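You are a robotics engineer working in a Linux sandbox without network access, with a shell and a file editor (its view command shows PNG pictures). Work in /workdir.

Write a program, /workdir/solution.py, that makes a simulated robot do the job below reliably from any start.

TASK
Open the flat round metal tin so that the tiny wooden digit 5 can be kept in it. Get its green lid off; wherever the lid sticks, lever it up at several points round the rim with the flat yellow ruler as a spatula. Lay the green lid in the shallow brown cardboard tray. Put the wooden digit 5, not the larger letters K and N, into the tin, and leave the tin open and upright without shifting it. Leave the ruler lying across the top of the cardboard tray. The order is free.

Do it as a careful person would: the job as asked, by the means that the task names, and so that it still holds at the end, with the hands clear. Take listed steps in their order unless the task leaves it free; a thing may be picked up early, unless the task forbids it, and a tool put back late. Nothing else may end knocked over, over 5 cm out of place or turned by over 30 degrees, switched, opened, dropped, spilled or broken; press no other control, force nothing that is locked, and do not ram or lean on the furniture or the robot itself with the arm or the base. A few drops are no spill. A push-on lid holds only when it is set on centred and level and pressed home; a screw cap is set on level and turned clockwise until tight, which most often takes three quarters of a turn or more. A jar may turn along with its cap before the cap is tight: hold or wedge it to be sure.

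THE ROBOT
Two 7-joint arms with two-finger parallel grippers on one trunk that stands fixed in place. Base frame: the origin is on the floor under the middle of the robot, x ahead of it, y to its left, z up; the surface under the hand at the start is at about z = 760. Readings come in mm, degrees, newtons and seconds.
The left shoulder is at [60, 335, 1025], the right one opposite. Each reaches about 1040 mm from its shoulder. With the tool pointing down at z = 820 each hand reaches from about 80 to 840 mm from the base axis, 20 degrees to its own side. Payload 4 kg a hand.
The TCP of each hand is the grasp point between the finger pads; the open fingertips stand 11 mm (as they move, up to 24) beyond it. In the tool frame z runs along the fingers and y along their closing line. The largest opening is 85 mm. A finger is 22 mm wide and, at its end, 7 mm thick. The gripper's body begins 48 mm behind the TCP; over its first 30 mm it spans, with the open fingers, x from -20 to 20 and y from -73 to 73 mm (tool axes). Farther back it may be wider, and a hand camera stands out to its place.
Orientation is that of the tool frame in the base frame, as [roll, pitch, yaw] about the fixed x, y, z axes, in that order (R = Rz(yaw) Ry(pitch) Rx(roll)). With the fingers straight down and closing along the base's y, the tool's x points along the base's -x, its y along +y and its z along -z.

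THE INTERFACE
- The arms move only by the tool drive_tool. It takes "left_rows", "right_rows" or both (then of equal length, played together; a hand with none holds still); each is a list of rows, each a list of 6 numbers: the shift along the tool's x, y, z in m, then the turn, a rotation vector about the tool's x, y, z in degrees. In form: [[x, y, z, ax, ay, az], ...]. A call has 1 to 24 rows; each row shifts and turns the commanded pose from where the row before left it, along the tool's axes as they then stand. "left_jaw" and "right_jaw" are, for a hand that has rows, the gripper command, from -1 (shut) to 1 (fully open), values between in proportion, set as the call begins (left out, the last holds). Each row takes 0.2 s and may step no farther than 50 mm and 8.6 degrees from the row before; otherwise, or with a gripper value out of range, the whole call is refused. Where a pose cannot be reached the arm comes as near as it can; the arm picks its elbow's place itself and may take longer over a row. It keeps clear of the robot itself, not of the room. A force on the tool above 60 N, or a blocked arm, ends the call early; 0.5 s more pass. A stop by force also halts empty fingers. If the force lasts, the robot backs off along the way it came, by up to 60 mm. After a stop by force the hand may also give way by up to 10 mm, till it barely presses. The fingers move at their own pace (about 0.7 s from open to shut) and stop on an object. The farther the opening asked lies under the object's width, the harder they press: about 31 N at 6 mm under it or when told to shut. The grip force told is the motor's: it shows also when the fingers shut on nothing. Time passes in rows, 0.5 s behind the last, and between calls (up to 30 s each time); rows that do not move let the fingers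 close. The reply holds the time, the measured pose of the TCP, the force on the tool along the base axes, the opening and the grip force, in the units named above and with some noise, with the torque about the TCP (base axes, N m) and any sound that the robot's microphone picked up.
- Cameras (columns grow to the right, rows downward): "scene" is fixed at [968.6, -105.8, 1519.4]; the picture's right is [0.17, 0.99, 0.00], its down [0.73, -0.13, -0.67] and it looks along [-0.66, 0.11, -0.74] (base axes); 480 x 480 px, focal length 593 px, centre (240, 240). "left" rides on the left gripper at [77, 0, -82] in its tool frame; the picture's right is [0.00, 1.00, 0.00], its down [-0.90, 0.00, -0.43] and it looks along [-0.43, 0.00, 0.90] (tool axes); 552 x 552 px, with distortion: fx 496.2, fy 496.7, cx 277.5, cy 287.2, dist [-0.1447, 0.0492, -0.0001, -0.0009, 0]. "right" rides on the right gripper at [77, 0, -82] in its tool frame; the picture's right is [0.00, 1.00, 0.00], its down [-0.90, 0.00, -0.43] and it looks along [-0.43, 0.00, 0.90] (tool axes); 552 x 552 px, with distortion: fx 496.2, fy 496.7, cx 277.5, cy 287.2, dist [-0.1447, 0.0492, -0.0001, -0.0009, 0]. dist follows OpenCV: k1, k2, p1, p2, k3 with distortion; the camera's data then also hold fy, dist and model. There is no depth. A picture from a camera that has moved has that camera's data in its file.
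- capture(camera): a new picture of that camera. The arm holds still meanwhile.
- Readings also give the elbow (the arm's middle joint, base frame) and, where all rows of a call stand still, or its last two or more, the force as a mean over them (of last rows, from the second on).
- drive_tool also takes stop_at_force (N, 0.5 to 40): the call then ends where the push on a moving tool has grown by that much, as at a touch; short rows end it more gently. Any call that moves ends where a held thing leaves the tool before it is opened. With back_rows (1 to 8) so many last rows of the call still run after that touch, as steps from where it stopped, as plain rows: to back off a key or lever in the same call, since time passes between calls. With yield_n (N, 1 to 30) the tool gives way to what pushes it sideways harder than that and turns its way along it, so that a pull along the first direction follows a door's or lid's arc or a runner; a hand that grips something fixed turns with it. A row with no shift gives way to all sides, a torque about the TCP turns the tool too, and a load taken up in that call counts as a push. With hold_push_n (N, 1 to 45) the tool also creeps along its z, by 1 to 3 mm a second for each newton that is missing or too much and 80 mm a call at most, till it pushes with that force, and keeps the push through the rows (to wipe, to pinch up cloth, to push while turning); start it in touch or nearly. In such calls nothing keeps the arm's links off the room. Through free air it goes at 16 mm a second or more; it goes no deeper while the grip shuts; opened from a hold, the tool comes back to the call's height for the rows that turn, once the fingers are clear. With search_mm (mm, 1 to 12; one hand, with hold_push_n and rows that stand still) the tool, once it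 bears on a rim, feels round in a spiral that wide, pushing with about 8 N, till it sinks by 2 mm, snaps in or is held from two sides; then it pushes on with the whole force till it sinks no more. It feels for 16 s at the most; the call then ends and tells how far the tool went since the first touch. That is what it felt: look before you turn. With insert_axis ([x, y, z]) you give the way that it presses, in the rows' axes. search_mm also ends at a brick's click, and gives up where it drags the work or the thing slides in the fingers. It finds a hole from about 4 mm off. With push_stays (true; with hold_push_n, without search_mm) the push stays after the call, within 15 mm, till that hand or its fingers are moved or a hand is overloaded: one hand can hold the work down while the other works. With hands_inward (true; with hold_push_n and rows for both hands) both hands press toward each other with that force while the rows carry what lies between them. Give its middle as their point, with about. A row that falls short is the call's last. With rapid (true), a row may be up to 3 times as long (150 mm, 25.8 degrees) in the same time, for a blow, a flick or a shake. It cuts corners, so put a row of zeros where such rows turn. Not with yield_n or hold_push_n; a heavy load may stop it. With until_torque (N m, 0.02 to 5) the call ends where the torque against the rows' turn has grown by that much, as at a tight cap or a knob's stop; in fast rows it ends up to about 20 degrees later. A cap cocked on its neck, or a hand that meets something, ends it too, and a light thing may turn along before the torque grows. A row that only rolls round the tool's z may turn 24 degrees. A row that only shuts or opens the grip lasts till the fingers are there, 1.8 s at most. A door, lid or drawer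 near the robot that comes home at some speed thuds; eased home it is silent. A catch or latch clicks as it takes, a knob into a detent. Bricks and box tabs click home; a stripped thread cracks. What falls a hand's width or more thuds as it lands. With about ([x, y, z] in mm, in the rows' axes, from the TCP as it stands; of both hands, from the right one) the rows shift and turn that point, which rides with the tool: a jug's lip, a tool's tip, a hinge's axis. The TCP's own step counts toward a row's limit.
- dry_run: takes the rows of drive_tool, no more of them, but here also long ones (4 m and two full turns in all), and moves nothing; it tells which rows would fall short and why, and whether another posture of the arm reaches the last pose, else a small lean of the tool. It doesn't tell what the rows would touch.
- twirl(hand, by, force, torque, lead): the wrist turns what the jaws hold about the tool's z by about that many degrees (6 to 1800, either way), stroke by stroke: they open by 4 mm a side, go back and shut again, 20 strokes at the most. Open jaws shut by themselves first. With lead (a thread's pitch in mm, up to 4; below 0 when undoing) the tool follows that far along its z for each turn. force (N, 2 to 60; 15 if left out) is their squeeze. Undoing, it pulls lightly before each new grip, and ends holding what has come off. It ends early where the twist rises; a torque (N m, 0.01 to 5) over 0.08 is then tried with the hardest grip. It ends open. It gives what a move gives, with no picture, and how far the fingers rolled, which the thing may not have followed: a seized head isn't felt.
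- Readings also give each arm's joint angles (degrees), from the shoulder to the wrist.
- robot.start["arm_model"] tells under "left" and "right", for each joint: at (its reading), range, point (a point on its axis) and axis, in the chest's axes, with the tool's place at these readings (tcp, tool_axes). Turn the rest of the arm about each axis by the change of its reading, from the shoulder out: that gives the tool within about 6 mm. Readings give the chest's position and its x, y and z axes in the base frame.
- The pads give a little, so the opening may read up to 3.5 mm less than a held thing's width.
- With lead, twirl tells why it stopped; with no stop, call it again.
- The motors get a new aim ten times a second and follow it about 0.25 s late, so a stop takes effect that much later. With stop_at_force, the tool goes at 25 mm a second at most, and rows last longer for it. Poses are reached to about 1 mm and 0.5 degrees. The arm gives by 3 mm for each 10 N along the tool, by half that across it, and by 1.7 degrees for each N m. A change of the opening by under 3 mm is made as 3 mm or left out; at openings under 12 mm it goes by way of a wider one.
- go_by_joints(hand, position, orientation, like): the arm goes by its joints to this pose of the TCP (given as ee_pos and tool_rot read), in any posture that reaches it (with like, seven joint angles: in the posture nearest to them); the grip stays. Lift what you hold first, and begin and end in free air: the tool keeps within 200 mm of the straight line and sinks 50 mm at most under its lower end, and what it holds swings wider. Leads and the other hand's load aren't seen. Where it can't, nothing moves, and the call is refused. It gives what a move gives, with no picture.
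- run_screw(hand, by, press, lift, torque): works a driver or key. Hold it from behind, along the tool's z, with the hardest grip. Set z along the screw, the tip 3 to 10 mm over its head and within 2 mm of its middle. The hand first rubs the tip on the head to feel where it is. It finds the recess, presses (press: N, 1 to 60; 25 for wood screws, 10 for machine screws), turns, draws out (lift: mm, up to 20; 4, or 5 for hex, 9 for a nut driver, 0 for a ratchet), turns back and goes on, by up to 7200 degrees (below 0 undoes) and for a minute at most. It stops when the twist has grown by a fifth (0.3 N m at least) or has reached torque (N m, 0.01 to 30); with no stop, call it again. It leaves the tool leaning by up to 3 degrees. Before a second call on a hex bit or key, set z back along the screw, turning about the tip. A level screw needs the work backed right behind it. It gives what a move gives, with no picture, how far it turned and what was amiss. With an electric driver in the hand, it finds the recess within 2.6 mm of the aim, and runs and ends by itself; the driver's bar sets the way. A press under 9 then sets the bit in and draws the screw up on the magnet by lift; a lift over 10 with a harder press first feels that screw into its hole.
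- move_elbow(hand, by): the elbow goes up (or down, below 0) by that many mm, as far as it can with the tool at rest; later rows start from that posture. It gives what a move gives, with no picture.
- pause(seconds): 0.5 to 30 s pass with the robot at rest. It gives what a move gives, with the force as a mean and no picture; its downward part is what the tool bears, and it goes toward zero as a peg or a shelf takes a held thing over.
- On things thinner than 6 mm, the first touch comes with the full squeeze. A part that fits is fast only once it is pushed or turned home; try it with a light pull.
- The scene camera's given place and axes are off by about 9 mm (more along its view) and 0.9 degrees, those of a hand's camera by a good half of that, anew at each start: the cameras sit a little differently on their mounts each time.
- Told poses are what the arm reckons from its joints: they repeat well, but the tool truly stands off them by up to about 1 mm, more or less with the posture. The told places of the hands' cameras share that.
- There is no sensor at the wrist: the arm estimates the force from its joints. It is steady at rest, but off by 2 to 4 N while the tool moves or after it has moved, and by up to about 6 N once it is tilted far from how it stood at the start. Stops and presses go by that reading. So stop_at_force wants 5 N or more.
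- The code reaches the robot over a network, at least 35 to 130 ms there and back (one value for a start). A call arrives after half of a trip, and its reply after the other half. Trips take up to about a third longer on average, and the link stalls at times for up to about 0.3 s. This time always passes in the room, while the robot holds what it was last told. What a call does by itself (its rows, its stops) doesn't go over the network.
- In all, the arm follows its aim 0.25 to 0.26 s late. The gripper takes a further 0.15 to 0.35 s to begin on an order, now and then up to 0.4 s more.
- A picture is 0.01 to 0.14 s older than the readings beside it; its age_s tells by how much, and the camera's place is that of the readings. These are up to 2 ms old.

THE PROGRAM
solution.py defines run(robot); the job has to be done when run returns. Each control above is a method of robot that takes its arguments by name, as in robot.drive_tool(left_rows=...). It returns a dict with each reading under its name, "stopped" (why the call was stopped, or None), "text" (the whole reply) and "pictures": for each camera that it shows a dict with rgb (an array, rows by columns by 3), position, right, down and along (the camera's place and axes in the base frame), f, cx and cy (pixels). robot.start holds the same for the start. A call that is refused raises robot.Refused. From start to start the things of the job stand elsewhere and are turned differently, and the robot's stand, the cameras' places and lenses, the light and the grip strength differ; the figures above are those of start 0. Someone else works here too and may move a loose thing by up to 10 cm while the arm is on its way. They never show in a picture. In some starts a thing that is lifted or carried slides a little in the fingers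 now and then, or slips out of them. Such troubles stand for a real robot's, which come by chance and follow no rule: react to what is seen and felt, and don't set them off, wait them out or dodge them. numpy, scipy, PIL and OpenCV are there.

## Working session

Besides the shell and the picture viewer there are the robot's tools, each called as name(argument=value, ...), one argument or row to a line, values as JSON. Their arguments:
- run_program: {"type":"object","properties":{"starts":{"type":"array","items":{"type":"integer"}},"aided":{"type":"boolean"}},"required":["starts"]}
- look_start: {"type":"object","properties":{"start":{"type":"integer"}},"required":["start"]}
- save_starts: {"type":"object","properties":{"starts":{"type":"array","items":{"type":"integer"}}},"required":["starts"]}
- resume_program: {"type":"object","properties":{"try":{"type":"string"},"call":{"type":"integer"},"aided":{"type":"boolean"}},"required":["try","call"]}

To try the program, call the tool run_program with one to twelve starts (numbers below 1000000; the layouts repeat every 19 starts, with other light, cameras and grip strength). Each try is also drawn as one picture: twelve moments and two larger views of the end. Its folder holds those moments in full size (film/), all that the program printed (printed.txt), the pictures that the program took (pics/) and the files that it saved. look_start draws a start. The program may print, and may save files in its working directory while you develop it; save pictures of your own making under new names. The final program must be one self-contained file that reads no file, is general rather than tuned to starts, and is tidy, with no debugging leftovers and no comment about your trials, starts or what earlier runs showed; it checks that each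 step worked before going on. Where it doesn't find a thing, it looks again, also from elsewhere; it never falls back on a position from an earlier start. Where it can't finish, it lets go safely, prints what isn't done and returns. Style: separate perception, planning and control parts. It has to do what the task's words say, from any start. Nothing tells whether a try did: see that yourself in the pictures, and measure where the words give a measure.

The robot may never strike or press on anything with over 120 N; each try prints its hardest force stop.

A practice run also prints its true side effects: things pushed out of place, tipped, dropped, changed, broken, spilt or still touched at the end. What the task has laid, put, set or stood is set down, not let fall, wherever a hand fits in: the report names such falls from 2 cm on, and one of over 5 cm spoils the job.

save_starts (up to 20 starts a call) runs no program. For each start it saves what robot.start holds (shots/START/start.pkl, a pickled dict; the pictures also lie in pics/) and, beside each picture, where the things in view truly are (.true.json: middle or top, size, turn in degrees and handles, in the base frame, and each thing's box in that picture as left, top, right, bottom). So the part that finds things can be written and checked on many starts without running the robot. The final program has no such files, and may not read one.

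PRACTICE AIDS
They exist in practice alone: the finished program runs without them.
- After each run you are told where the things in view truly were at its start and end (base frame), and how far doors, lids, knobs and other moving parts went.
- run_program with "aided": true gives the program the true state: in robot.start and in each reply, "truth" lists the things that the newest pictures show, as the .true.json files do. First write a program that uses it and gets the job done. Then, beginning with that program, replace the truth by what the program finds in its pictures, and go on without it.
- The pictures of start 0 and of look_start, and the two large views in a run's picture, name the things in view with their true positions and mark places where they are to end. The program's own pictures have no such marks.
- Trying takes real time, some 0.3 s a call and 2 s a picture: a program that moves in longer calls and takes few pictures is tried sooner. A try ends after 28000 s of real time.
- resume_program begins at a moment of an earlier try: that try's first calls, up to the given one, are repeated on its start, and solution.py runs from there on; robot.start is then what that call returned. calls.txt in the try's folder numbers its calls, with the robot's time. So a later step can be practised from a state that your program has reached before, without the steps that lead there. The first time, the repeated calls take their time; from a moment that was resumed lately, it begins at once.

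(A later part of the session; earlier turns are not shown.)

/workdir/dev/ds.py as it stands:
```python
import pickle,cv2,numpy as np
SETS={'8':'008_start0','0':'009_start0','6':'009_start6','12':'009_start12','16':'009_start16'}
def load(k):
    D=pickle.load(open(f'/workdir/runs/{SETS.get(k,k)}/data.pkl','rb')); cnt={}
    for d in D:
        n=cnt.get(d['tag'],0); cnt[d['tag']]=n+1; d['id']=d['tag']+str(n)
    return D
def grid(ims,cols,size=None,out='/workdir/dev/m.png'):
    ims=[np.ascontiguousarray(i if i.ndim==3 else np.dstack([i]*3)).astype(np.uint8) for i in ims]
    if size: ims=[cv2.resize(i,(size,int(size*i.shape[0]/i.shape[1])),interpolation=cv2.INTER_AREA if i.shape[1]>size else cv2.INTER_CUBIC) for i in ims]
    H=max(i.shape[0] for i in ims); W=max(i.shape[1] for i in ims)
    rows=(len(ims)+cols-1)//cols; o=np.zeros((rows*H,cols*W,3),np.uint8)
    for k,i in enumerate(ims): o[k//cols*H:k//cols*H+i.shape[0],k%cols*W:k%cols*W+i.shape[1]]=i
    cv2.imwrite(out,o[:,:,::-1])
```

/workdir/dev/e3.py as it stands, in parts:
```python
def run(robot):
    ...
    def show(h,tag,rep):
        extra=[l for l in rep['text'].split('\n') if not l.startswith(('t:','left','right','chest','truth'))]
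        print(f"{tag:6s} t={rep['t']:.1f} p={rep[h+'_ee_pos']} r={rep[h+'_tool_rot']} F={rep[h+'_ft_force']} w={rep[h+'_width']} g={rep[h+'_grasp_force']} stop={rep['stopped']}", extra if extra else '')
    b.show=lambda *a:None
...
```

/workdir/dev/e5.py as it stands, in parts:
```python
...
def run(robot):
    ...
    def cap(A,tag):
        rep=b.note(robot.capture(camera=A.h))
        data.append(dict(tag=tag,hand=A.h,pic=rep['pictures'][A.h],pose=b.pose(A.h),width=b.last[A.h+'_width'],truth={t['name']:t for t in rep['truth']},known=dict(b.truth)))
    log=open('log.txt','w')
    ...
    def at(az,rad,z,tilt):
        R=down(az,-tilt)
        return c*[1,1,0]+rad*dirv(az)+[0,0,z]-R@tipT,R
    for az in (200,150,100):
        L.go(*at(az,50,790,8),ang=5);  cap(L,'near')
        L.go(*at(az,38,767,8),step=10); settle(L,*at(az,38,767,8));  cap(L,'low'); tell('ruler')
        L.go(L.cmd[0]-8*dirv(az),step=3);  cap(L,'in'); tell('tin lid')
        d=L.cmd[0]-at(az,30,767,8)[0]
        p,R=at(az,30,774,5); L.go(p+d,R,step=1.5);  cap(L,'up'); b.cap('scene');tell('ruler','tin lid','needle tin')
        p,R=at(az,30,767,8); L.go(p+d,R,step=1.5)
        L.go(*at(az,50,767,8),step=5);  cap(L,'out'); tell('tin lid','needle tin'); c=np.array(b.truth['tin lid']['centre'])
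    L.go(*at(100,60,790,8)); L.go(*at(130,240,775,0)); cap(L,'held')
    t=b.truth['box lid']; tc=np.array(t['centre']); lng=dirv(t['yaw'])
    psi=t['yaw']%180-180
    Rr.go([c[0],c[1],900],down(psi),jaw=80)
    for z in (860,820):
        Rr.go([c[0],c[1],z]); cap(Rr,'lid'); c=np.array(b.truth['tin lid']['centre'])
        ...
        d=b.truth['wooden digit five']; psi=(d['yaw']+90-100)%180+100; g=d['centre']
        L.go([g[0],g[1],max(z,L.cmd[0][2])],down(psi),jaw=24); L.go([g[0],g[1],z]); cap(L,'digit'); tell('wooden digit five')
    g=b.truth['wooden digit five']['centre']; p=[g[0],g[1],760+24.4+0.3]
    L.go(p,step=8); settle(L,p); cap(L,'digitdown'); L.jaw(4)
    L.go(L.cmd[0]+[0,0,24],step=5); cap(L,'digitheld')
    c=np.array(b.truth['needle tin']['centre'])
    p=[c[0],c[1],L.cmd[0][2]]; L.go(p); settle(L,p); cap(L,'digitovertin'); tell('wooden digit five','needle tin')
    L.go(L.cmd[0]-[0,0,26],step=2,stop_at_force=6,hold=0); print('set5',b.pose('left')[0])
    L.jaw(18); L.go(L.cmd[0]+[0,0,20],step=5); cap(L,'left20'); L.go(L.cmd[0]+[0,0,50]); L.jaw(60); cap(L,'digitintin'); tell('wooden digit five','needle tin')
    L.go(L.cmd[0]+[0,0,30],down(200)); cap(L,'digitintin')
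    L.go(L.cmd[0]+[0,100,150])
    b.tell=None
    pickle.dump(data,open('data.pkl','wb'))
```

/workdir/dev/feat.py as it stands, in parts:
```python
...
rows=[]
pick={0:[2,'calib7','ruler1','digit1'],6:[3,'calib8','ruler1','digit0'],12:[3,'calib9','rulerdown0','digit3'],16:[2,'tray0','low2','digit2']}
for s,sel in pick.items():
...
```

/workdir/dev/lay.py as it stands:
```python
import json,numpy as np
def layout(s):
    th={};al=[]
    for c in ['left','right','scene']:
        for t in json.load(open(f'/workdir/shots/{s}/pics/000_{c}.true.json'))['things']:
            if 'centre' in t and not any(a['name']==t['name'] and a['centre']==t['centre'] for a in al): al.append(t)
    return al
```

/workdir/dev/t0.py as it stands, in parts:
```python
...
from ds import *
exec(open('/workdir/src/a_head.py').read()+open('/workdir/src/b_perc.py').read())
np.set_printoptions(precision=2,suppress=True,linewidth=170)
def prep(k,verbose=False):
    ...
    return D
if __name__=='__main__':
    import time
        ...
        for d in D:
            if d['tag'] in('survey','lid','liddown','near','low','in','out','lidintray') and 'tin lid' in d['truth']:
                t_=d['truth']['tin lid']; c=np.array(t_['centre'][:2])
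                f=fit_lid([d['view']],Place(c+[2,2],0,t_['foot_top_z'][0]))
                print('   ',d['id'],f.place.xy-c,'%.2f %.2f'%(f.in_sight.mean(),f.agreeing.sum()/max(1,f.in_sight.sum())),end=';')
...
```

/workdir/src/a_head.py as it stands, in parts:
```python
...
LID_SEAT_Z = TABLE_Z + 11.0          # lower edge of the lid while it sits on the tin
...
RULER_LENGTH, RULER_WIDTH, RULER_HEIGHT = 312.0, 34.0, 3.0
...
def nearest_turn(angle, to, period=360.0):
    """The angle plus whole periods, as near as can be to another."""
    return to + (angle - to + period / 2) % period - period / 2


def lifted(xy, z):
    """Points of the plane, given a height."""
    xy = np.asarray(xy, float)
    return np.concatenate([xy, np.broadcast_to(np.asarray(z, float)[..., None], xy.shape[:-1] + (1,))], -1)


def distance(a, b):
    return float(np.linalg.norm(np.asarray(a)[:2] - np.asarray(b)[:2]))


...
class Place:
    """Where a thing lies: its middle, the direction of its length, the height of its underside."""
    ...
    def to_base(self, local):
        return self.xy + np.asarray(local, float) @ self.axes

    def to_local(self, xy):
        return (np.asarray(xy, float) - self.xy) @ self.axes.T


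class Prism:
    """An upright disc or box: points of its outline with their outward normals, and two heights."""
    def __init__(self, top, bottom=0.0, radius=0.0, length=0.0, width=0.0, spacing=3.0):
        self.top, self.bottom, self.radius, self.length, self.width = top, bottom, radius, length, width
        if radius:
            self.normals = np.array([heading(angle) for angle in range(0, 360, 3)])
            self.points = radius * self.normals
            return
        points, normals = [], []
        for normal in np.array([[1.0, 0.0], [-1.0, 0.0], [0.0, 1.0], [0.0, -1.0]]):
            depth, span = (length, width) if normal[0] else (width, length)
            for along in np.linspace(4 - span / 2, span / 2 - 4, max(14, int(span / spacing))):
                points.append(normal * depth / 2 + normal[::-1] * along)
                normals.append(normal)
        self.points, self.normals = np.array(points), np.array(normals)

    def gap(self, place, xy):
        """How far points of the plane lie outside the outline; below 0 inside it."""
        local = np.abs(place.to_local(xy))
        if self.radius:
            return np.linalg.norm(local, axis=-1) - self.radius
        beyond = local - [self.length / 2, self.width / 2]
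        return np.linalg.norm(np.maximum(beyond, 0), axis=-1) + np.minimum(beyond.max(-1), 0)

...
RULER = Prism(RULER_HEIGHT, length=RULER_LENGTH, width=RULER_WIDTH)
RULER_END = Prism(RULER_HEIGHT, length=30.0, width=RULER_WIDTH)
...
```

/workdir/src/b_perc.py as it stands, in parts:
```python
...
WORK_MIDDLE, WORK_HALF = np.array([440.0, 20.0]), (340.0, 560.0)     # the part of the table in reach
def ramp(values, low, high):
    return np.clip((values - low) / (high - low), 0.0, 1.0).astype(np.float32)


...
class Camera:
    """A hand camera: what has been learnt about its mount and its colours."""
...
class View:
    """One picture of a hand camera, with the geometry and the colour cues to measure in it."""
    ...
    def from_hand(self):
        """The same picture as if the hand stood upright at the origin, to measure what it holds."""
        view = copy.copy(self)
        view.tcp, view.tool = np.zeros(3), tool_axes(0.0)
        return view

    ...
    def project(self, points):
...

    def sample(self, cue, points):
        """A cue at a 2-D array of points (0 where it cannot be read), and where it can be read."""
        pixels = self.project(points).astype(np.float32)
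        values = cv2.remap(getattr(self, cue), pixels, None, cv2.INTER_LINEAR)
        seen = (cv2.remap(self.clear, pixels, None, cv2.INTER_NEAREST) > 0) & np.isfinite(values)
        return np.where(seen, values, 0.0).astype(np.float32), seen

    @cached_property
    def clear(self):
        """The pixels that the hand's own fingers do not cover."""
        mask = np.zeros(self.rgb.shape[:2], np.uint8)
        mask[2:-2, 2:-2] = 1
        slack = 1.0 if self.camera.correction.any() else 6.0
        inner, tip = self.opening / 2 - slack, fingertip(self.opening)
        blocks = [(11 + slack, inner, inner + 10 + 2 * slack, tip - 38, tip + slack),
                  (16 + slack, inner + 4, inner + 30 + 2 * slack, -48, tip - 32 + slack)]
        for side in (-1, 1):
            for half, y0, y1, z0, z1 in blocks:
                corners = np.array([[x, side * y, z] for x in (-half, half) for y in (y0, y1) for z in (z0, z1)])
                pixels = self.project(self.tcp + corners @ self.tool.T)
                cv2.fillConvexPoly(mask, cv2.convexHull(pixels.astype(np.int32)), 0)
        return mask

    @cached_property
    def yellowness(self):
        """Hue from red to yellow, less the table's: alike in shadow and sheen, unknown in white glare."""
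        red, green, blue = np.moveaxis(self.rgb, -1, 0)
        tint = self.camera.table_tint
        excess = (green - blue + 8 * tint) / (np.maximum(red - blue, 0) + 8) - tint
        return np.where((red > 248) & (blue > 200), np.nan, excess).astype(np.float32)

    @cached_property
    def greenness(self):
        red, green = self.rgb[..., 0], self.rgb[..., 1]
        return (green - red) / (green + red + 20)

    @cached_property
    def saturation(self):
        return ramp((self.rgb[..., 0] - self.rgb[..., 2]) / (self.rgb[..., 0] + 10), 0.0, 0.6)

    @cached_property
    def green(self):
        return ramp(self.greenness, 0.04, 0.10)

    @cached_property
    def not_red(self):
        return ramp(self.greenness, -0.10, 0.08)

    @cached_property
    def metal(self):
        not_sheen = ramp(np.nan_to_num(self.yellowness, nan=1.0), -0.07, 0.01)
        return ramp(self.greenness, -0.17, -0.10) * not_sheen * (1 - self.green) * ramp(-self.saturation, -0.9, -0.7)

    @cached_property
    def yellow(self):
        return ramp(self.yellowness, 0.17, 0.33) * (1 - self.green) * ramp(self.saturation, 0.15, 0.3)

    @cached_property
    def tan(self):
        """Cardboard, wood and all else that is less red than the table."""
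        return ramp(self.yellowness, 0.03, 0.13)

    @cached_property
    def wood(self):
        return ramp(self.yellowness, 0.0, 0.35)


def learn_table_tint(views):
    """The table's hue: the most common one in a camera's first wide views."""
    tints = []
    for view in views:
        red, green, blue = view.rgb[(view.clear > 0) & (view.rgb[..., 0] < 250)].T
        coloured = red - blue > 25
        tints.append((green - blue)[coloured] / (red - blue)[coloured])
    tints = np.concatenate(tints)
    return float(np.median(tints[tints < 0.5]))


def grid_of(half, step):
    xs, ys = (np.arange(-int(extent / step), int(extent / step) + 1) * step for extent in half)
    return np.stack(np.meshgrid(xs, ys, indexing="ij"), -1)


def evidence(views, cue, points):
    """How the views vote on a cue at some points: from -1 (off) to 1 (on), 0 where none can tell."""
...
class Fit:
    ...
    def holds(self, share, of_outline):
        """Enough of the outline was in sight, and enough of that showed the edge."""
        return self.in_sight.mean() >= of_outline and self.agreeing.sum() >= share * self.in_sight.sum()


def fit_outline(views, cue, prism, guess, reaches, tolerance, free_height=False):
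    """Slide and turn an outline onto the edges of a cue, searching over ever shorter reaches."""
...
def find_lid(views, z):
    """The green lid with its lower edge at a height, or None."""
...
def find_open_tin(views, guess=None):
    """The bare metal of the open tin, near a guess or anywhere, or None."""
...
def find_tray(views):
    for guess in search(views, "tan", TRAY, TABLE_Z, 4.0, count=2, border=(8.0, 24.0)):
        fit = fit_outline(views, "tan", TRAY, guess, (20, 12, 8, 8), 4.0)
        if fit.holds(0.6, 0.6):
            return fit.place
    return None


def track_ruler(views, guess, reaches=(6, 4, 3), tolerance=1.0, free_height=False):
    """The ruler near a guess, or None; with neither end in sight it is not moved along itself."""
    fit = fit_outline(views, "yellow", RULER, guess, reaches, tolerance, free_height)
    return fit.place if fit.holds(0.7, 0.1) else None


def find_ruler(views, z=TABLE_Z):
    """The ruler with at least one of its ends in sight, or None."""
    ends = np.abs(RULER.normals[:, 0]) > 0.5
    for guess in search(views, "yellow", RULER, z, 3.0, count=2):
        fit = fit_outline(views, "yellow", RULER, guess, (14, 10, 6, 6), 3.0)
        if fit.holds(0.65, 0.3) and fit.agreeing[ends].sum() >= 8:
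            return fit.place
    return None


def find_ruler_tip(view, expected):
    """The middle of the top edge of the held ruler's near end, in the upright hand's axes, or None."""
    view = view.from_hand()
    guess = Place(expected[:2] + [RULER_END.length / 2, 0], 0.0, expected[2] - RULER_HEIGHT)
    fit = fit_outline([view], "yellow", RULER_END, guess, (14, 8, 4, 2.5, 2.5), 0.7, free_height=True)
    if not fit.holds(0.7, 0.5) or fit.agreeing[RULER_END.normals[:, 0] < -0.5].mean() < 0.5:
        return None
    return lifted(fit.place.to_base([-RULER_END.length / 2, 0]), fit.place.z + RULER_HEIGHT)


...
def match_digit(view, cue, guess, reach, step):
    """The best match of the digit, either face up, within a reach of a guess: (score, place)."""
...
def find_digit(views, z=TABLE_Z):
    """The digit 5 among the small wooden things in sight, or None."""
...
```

View /workdir/dev/m.png

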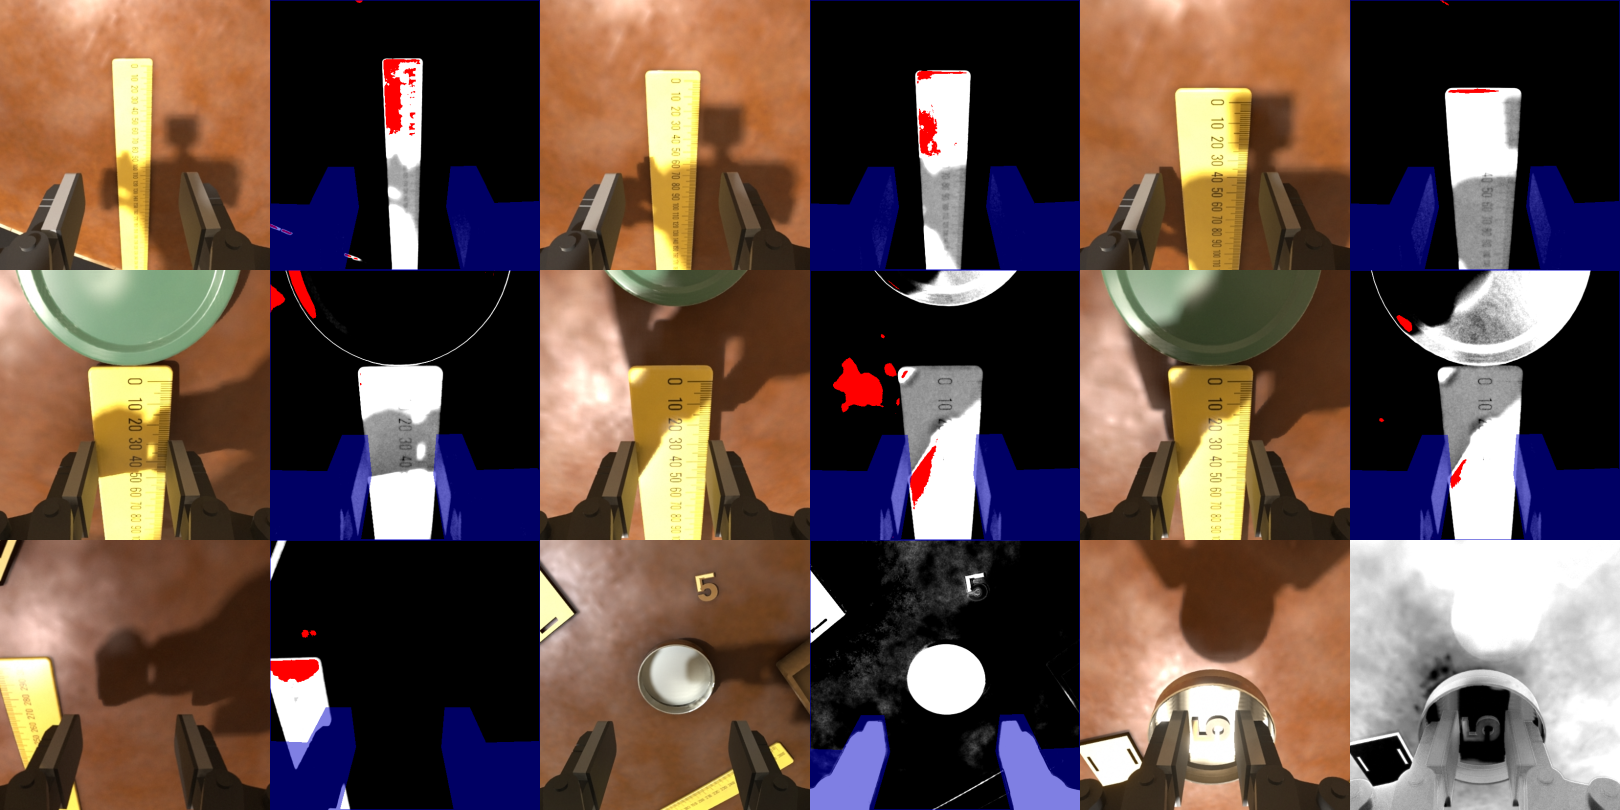

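```bash
cd /workdir; cat > dev/t1.py <<'E'
exec(open('/workdir/dev/t0.py').read().split("if __name__")[0])
import json
from lay import layout
S={k:[] for k in('table','tray','ruler','lid','digit','tin')}
rng=np.random.default_rng(0)
def add(v,T,opened=False):
    def take(k,xy,z):
        px=v.project(lifted(xy,z)).round().astype(int); ok=((px>3)&(px<548)).all(1); px=px[ok]; px=px[v.clear[px[:,1],px[:,0]]>0]
        if len(px): S[k].append(np.c_[v.rgb[px[:,1],px[:,0]],np.full(len(px),v.camera.table_tint)])
    P={t['name']:(Place(np.array(t['centre'][:2]),t['yaw']),t) for t in T if 'centre' in t}
    for n,k,h in(('ruler','ruler',(145,10)),('box lid','tray',(95,40)),('tin lid','lid',(17,17))):
        if n in P:
            p,t=P[n]; z=t['foot_top_z'][1] if k!='tray' else 764
            if t.get('tilt',0)==0 and not(k=='tray' and opened): take(k,p.to_base(rng.uniform(-1,1,(150,2))*h),z)
    if 'needle tin' in P:
        c=P['needle tin'][0].xy
        if opened and ('tin lid' not in P or distance(P['tin lid'][0].xy,c)>80): take('tin',c+rng.uniform(-1,1,(100,2))*16,775)
        xy=c+rng.uniform(-1,1,(500,2))*(200,300)-(20,0); ok=np.ones(len(xy),bool)
        for t in T:
            if 'centre' in t: ok&=Prism(1,length=t['size'][0],width=t['size'][1]).gap(Place(np.array(t['centre'][:2]),t['yaw']),xy)>(25 if t['size'][2]<30 else 100)
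        take('table',xy[ok],760)
for k in ['0','6','12','16']:
    D=prep(k); op=False
    for d in D:
        if d['tag']=='lidintray': op=True
        if d['tag'] in('survey','calib','ruler','rulerdown','tin','digit','digitintin','lid','tray'): add(d['view'],list(d['truth'].values()),op)
for s in range(19):
    st=pickle.load(open(f'/workdir/shots/{s}/start.pkl','rb'))
    for h in('left','right'):
        p=np.array(st[h+'_ee_pos']); cam=Camera(st['pictures'][h],p,Rotation.from_euler('xyz',st[h+'_tool_rot'],degrees=True).as_matrix())
        v=View(st['pictures'][h],cam,p,85); cam.table_tint=learn_table_tint([v]); print('%.2f'%cam.table_tint,end=' ')
        add(View(st['pictures'][h],cam,p,85),layout(s))
col={'table':(255,60,60),'tray':(255,160,255),'ruler':(255,255,0),'lid':(0,255,0),'tin':(80,200,255)}
A=np.zeros((600,700,3),np.uint8);B=A.copy()
for im,x0,x1,y0,y1 in((A,-.3,.9,-.2,1),(B,-.45,.35,-.3,.9)):
    for x in np.arange(-1,1.01,.1):
        X=int((x-x0)/(x1-x0)*700);Y=int((y1-x)/(y1-y0)*600); cv2.line(im,(X,0),(X,600),(60,60,60)); cv2.line(im,(0,Y),(700,Y),(60,60,60)); cv2.putText(im,'%.1f'%x,(X,595),0,.4,(255,255,255)); cv2.putText(im,'%.1f'%x,(0,Y),0,.4,(255,255,255))
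    for k,c in col.items():
        r,g,b,t=np.concatenate(S[k]).T
        ye=(g-b+8*t)/(np.maximum(r-b,0)+8)-t; sa=(r-b)/(r+10); gr=(g-r)/(g+r+20)
        x,y=(ye,sa) if im is A else (gr,ye)
        X=np.clip((x-x0)/(x1-x0)*700,0,699).astype(int);Y=np.clip((y1-y)/(y1-y0)*600,0,599).astype(int); im[Y,X]=c
grid([A,B],2)
E
python3 dev/t1.py
```

```text
Traceback (most recent call last):
  File "/workdir/dev/t1.py", line 26, in <module>
    if d['tag'] in('survey','calib','ruler','rulerdown','tin','digit','digitintin','lid','tray'): add(d['view'],list(d['truth'].values()),op)
                                                                                                  ~~~^^^^^^^^^^^^^^^^^^^^^^^^^^^^^^^^^^^^^^^^
  File "/workdir/dev/t1.py", line 10, in add
    P={t['name']:(Place(np.array(t['centre'][:2]),t['yaw']),t) for t in T if 'centre' in t}
                                                  ~^^^^^^^
KeyError: 'yaw'
```

View /workdir/dev/m.png

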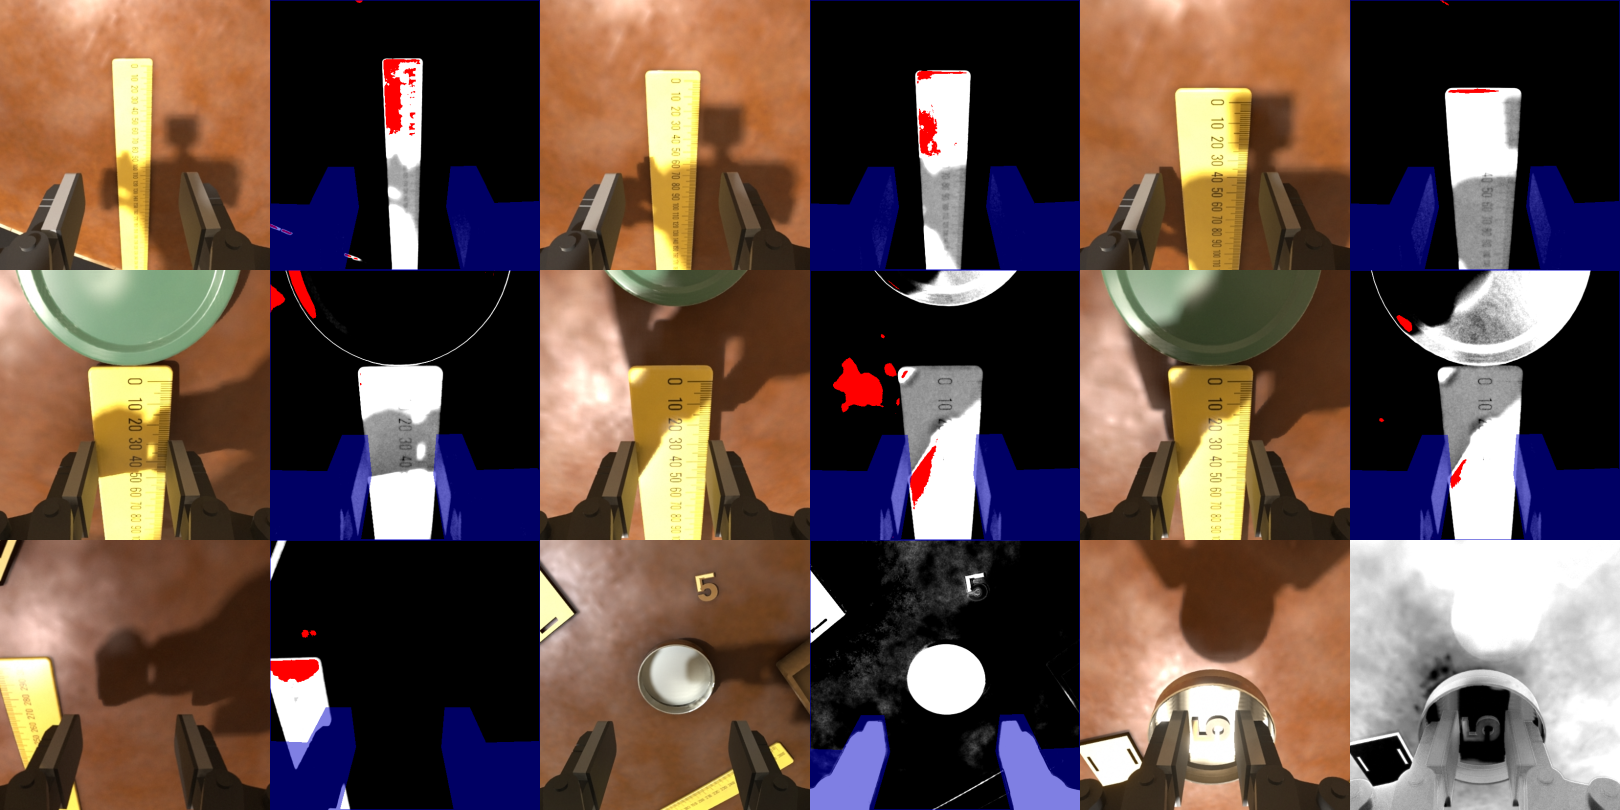

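```bash
cd /workdir; sed -i "s/t\['yaw'\]/t.get('yaw',0)/g" dev/t1.py; python3 dev/t1.py
```

```text
Traceback (most recent call last):
  File "/workdir/dev/t1.py", line 26, in <module>
    if d['tag'] in('survey','calib','ruler','rulerdown','tin','digit','digitintin','lid','tray'): add(d['view'],list(d['truth'].values()),op)
                                                                                                  ~~~^^^^^^^^^^^^^^^^^^^^^^^^^^^^^^^^^^^^^^^^
  File "/workdir/dev/t1.py", line 20, in add
    if 'centre' in t: ok&=Prism(1,length=t['size'][0],width=t['size'][1]).gap(Place(np.array(t['centre'][:2]),t.get('yaw',0)),xy)>(25 if t['size'][2]<30 else 100)
                                         ~^^^^^^^^
KeyError: 'size'
```

View /workdir/dev/m.png

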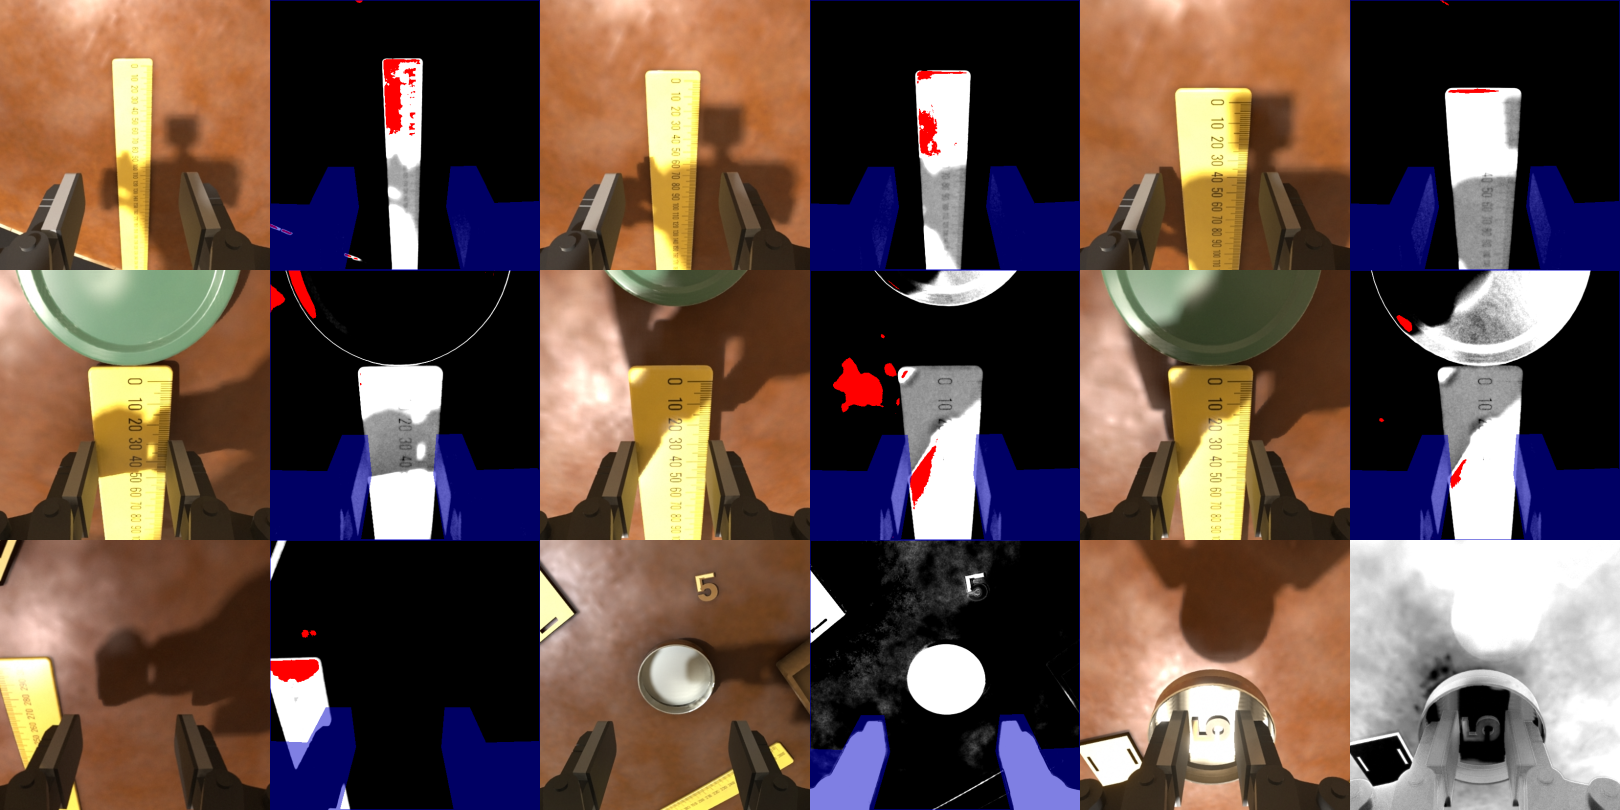

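```bash
cd /workdir; sed -i "s/if 'centre' in t: ok/if 'centre' in t and 'size' in t: ok/" dev/t1.py; python3 dev/t1.py && echo OK
```

```text
0.37 0.41 0.38 0.41 0.36 0.38 0.39 0.41 0.38 0.41 0.38 0.41 0.36 0.40 0.39 0.42 0.37 0.41 0.38 0.42 0.36 0.39 0.37 0.42 0.38 0.40 0.38 0.41 0.36 0.40 0.37 0.39 0.34 0.40 0.40 0.39 0.34 0.39 OK
```

View /workdir/dev/m.png

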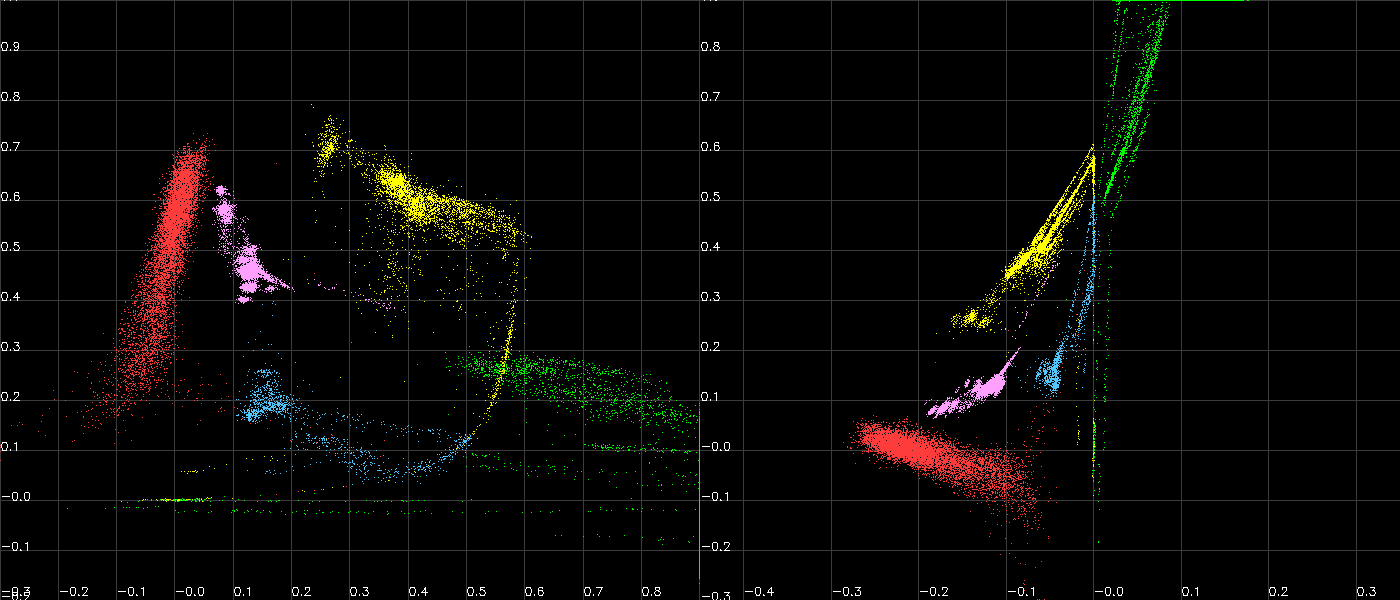

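```bash
cd /workdir; cat dev/e6.py | head -40; df -h /workdir | tail -1; python3 - <<'E'
s=open('src/b_perc.py').read()
a=s.index("    @cached_property\n    def yellowness"); b=s.index("def learn_table_tint")
s=s[:a]+'''    @cached_property
    def yellowness(self):
        """Hue from red to yellow, less the table's; much the same in shadow and in sheen."""
        red, green, blue = np.moveaxis(self.rgb, -1, 0)
        tint = self.camera.table_tint
        return (green - blue + 8 * tint) / (np.maximum(red - blue, 0) + 8) - tint

    @cached_property
    def greenness(self):
        red, green = self.rgb[..., 0], self.rgb[..., 1]
        return (green - red) / (green + red + 20)

    @cached_property
    def saturation(self):
        red, blue = self.rgb[..., 0], self.rgb[..., 2]
        return (red - blue) / (red + 10)

    @cached_property
    def unlike_table(self):
        """How much yellower a pixel is than table of its paleness; unknown in white glare."""
        glare = (self.rgb[..., 0] > 248) & (self.rgb[..., 2] > 200)
        paleness = np.where(self.rgb[..., 0] > 60, 0.55 - self.saturation, 0.0)
        return np.where(glare, np.nan, self.yellowness + 0.2 * paleness)

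    # The cues below run from 0 off a thing to 1 on it.

    @cached_property
    def green(self):
        return ramp(self.greenness, 0.0, 0.03) * ramp(self.rgb[..., 1] - self.rgb[..., 2], 0.0, 6.0)

    @cached_property
    def not_red(self):
        return ramp(self.greenness, -0.10, 0.06)

    @cached_property
    def metal(self):
        pale = ramp(self.greenness, -0.17, -0.10) * ramp(-self.saturation, -0.55, -0.42)
        return pale * np.maximum(ramp(self.yellowness, -0.04, 0.04), self.white) * (1 - self.green)

    @cached_property
    def white(self):
        return ramp(self.rgb[..., 1], 246.0, 253.0)

    @cached_property
    def yellow(self):
        vivid = ramp(self.yellowness + 0.5 * (self.saturation - 0.55), 0.15, 0.3)
        return np.maximum(vivid * ramp(-self.greenness, -0.03, -0.005), self.white)

    @cached_property
    def tan(self):
        """Cardboard, wood and all else that is less red than the table."""
        return ramp(self.unlike_table, 0.03, 0.09)

    @cached_property
    def wood(self):
        return ramp(self.unlike_table, 0.0, 0.35)

    @cached_property
    def tinted(self):
        """Wood against bare metal."""
        return ramp(self.saturation, 0.1, 0.6)

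    @cached_property
    def not_table(self):
        return np.maximum(ramp(self.unlike_table, 0.05, 0.11), ramp(self.greenness, -0.05, -0.02))


'''+s[b:]
s=s.replace('''    return fit.place if fit.holds(0.7, 0.1) else None
''','''    ends_agree = 2 * fit.agreeing[RULER.ends].sum() >= fit.in_sight[RULER.ends].sum() - 4
    return fit.place if fit.holds(0.7, 0.06) and ends_agree else None
''')
s=s.replace('''    ends = np.abs(RULER.normals[:, 0]) > 0.5
''','').replace("fit.agreeing[ends].sum() >= 8","fit.agreeing[RULER.ends].sum() >= 8")
s=s.replace('''    if not fit.holds(0.7, 0.5) or fit.agreeing[RULER_END.normals[:, 0] < -0.5].mean() < 0.5:
        return None
''','''    for normal in ([-1, 0], [0, 1], [0, -1]):
        if fit.agreeing[RULER_END.normals @ normal > 0.5].mean() < 0.5:
            return None
''')
open('src/b_perc.py','w').write(s)
s=open('src/a_head.py').read()
s=s.replace('''        self.points, self.normals = np.array(points), np.array(normals)
''','''        self.points, self.normals = np.array(points), np.array(normals)
        self.ends = self.normals[:, 0] != 0
''')
open('src/a_head.py','w').write(s)
E
cat > dev/t2.py <<'E'
exec(open('/workdir/dev/t0.py').read().split("if __name__")[0])
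def err(p,t,per=180):
    if p is None: return 'None'
    P=Place(np.array(t['centre'][:2]),t['yaw'])
    return '%s %.1f'%(P.to_local(p.xy).round(1),nearest_turn(p.yaw-t['yaw'],0,per))
ims=[]
for k in ['0','6','12','16']:
    D=prep(k); K={}
    for d in D[:6]: K.update(d['truth'])
    S=[d['view'] for d in D if d['tag'] in('start','survey')]
    print(k,'lid',err(find_lid(S,LID_SEAT_Z),K['tin lid']),'| tray',err(find_tray(S),K['box lid']),'| ruler',err(find_ruler(S),K['ruler']),'| digit',err(find_digit(S),K['wooden digit five'],360),[a for a,b in find_digit.info])
    A=[d['view'] for d in D if d['tag'] in('start','survey','calib')]
    ims.append((evidence(A,'not_table',lifted(WORK_MIDDLE+grid_of(WORK_HALF,3.),760.))*127+127)[::-1,::-1])
    o=[]
    for d in D:
        v=d['view'];T=d['truth']
        if d['id'] in('ruler0','ruler1','ruler3') and 'ruler' in T:
            t=T['ruler']; o.append(err(track_ruler([v],Place(np.array(t['centre'][:2])+[1,1],t['yaw']+.5)),t))
        if d['id'] in('digit1','digit3') and k in('12','16'):
            t=T['wooden digit five']; s,p=match_digit(v,'wood',Place(np.array(t['centre'][:2])+[2.,1]),8,0.4); o.append('d%.2f '%s+err(p,t,360))
        if d['tag'] in('lidintray',): o.append('lid'+err(find_lid([v],764),T['tin lid']))
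        if d['id'] in('digitintin0',): t=T['needle tin']; o.append('tin'+err(find_open_tin([v]),t))
        if d['id'] in('rulergrip0','held0','near0','low0','out0') and k=='6': o.append(str(find_ruler_tip(v,np.array([-45.,0,-20.3]))))
    print('   ','; '.join(o))
grid(ims,4)
E
python3 dev/t2.py
```

```text
def run(robot):
    b=Bot(robot); L=Arm(b,'left'); Rr=Arm(b,'right')
    log=open('log.txt','w')
    def dirv(a): return np.array([math.cos(math.radians(a)),math.sin(math.radians(a)),0])
    def settle(A,p,R=None):
        for i in range(2):
            e=np.array(p)-b.pose(A.h)[0]
            if np.abs(e).max()<0.4: break
            A.go(A.cmd[0]+e,hold=1)
    Rr.go([470,-480,960])
    for name,W,off,add in (('ruler',34,111,0),('wooden digit five',14,0,90)):
        L.go([480,150,900],down(100)); L.go([480,150,900],down(180))
        psi0=b.truth[name]['yaw']%180+add
        psi0=min([psi0%180,psi0%180+180],key=lambda a:abs(a-170))
        for depth in (0,1,2):
            for under in (1.5,3.5,7):
                for z in (830,800):
                    r=b.truth[name]; psi=(r['yaw']+add-psi0+90)%180+psi0-90
                    g=np.array(r['centre'])-dirv(psi)*off
                    L.go([g[0],g[1],max(L.cmd[0][2],z)],down(psi),jaw=W+7); L.go([g[0],g[1],z])
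                    if z==830 and (depth,under)!=(0,1.5): continue
                    if z==800: b.cap('left')
                r=b.truth[name]; g=np.array(r['centre'])-dirv(psi)*off
                L.go([g[0],g[1],790]); settle(L,[g[0],g[1],790])
                L.go(L.cmd[0]-[0,0,12],step=1,hold=0,stop_at_force=5)
                zt=b.pose('left')[0][2]
                dz=tip(W)-tip(W+7)-depth
                rep=b.drive(left_rows=[[0,0,-dz/1000,0,0,0]]+[[0]*6]*2); f0=rep['left_ft_force'][2]
                rep=b.drive(left_rows=[[0]*6]*3,left_jaw=jawv(W-under))
                a=(rep['left_ee_pos'][2],rep['left_ft_force'][2],rep['left_width'],rep['left_grasp_force'])
                L.cmd=(b.pose('left')[0],L.cmd[1]); z0=L.cmd[0][2]
                L.go(L.cmd[0]+[0,0,15],step=4,hold=8); b.cap('left'); r=b.truth[name]
                print(name[:8],'depth',depth,'under',under,'touch',zt,'f',f0,'shut',a,'up',b.last['left_width'],b.last['left_grasp_force'],b.pose('left')[0][2],r['foot_top_z'],r['tilt'],file=log,flush=True)
                L.go([*L.cmd[0][:2],760+tip(W)+0.5],step=4); L.jaw(W+7); L.go(L.cmd[0]+[0,0,15])
/dev/vda        252G  2.0G   80G   3% /
0 lid [-0.1 -0.4] -90.0 | tray [-0.7  0. ] 0.2 | ruler [0.7 0. ] -0.1 | digit [-0.3  0.1] 1.0 [0.94, 0.94, 0.93, 0.77, 0.73, 0.69]
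    [-0.3 -0.4] -0.1; [-0.6 -0.4] -0.1; [-0.3 -0.6] -0.1; lid[-0.7  0.4] -90.0; tin[0.6 0.9] -90.0
6 lid [2.1 0.1] -90.0 | tray [ 0.6 -0.2] -0.6 | ruler [-0.6 -0.1] 0.7 | digit [0.3 2.6] -1.0 [0.93, 0.69, 0.66, 0.64, 0.63, 0.58]
    [-1.   0.1] 0.6; [-0.9  0.3] 0.5; [-0.9  0.2] 0.6; [-43.43  -0.17 -22.18]; [-43.25  -0.15 -22.97]; [-44.46  -0.33 -20.11]; [-44.48  -0.3  -20.02]; [-44.46  -0.3  -20.25]; lid[-0.2  0.8] -90.0; tin[ 1.  -0.1] -90.0
12 lid [-0.4  1.2] -90.0 | tray [-0. -0.] -0.5 | ruler [-0.2 -0.7] -0.0 | digit [-0.7 -0.3] 3.0 [0.94, 0.94, 0.94, 0.71, 0.68, 0.66]
    [-0.2  0.2] -0.1; [-0.3  0. ] -0.1; [0.1 0.3] -0.1; lid[-0.6 -0. ] 89.0; d0.96 [-0.4  0.3] -1.0; d0.95 [-0.2  0.8] -1.0; tin[ 0.  -0.6] -90.0
16 lid [-0.3  1. ] -90.0 | tray [ 0.  -0.7] -0.0 | ruler [ 0.2 -1. ] 0.2 | digit [-0.7  0.7] 1.0 [0.95, 0.94, 0.68, 0.67, 0.65, 0.64]
    [0.1 0. ] -0.0; [-0.  -0.3] 0.1; [-0.1  0.2] 0.3; lid[-0.4 -0.6] -90.0; d0.96 [-0.1  0.4] -1.0; d0.92 [-0.1  0.4] -1.0; tin[-0.9  0.1] -86.0
```

View /workdir/dev/m.png

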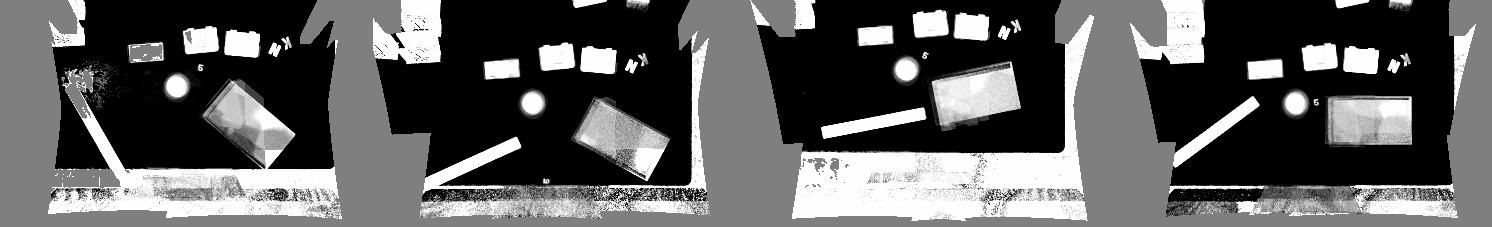

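```bash
cd /workdir; python3 - <<'E'
s=open('src/b_perc.py').read()
s=s.replace('''    @cached_property
    def tan(self):''','''    @cached_property
    def yellow_share(self):
        """The share of a pixel that is yellow, which puts an edge at the same place in any light."""
        red, green, blue = np.moveaxis(self.rgb, -1, 0)
        excess = np.maximum(green - blue - self.camera.table_tint * (red - blue), 0) + 0.2 * green
        excess *= cv2.dilate(self.yellow, np.ones((7, 7))) > 0.5
        return excess / np.maximum(cv2.dilate(excess, np.ones((15, 15))), 5.0)

    @cached_property
    def tan(self):''')
open('src/b_perc.py','w').write(s)
E
cat > dev/t1.py <<'E'
exec(open('/workdir/dev/t0.py').read().split("if __name__")[0])
def tipfit(view,expected,cue,free):
    view=view.from_hand()
    guess = Place(expected[:2] + [RULER_END.length / 2, 0], 0.0, expected[2] - RULER_HEIGHT)
    fit = fit_outline([view], "yellow", RULER_END, guess, (14, 8, 4), 0.7, free_height=free)
    fit = fit_outline([view], cue, RULER_END, fit.place, (2., 1.5), 0.7, free_height=free)
    return lifted(fit.place.to_base([-RULER_END.length / 2, 0]), fit.place.z + RULER_HEIGHT)
View.lin=property(lambda s:(lambda e:e/np.maximum(cv2.dilate(e,np.ones((15,15))),5))(np.maximum(s.rgb[...,1]-s.rgb[...,2]-s.camera.table_tint*(s.rgb[...,0]-s.rgb[...,2]),0)))
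View.gr=property(lambda s:(lambda e:e/np.maximum(cv2.dilate(e,np.ones((15,15))),5))(np.ascontiguousarray(s.rgb[...,1])))
D=prep('6'); L=[(d['id'],d['view']) for d in D if d['id'] in('rulergrip0','held0','near0','low0','out0')]
cam=prep('0')[0]['view'].camera
L+=[(d['id'],View(d['pic'],cam,d['pose'][0],d['width'])) for d in load('8') if d['tag'] in('rulergrip','held','near','out')]
for n,v in L:
    e=np.array([-45.,0,-20.6]); print(n.ljust(10),*[tipfit(v,e,c,True)[[0,2]] for c in('yellow','yellow_share','lin','gr')],tipfit(v,e,'yellow',False)[0].round(2))
E
python3 dev/t1.py
```

```text
rulergrip0 [-43.54 -21.84] [-43.6  -21.88] [-43.53 -21.95] [-43.64 -21.84] -43.92
held0      [-43.36 -22.71] [-44.32 -20.66] [-43.42 -22.36] [-43.22 -23.02] -44.0
near0      [-44.46 -20.1 ] [-43.38 -22.35] [-43.41 -22.31] [-43.37 -22.35] -44.3
low0       [-44.5  -20.03] [-43.36 -22.26] [-43.4  -22.21] [-43.32 -22.31] -44.31
out0       [-44.46 -20.25] [-43.4  -22.24] [-43.45 -22.15] [-43.36 -22.33] -44.35
rulergrip0 [-44.91 -21.82] [-44.92 -21.32] [-44.94 -21.34] [-44.84 -21.41] -45.25
held0      [-44.92 -21.63] [-45.02 -21.14] [-44.96 -21.29] [-44.87 -21.37] -45.19
near0      [-45.31 -20.5 ] [-44.88 -21.39] [-44.92 -21.29] [-44.82 -21.52] -45.28
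out0       [-45.47 -20.1 ] [-44.8  -21.46] [-44.84 -21.37] [-44.76 -21.53] -45.33
near1      [-45.01 -20.84] [-44.46 -21.59] [-44.48 -21.59] [-44.59 -21.62] -45.09
out1       [-45.05 -20.56] [-44.41 -21.47] [-44.41 -21.45] [-44.4  -21.52] -45.04
near2      [-44.76 -22.04] [-45.12 -20.7 ] [-44.7  -22.16] [-44.72 -22.15] -45.15
out2       [-45.01 -20.76] [-44.93 -21.59] [-44.82 -21.72] [-44.89 -21.5 ] -45.05
held1      [-45.37 -20.67] [-44.58 -21.56] [-44.56 -21.56] [-44.66 -21.63] -45.39
```

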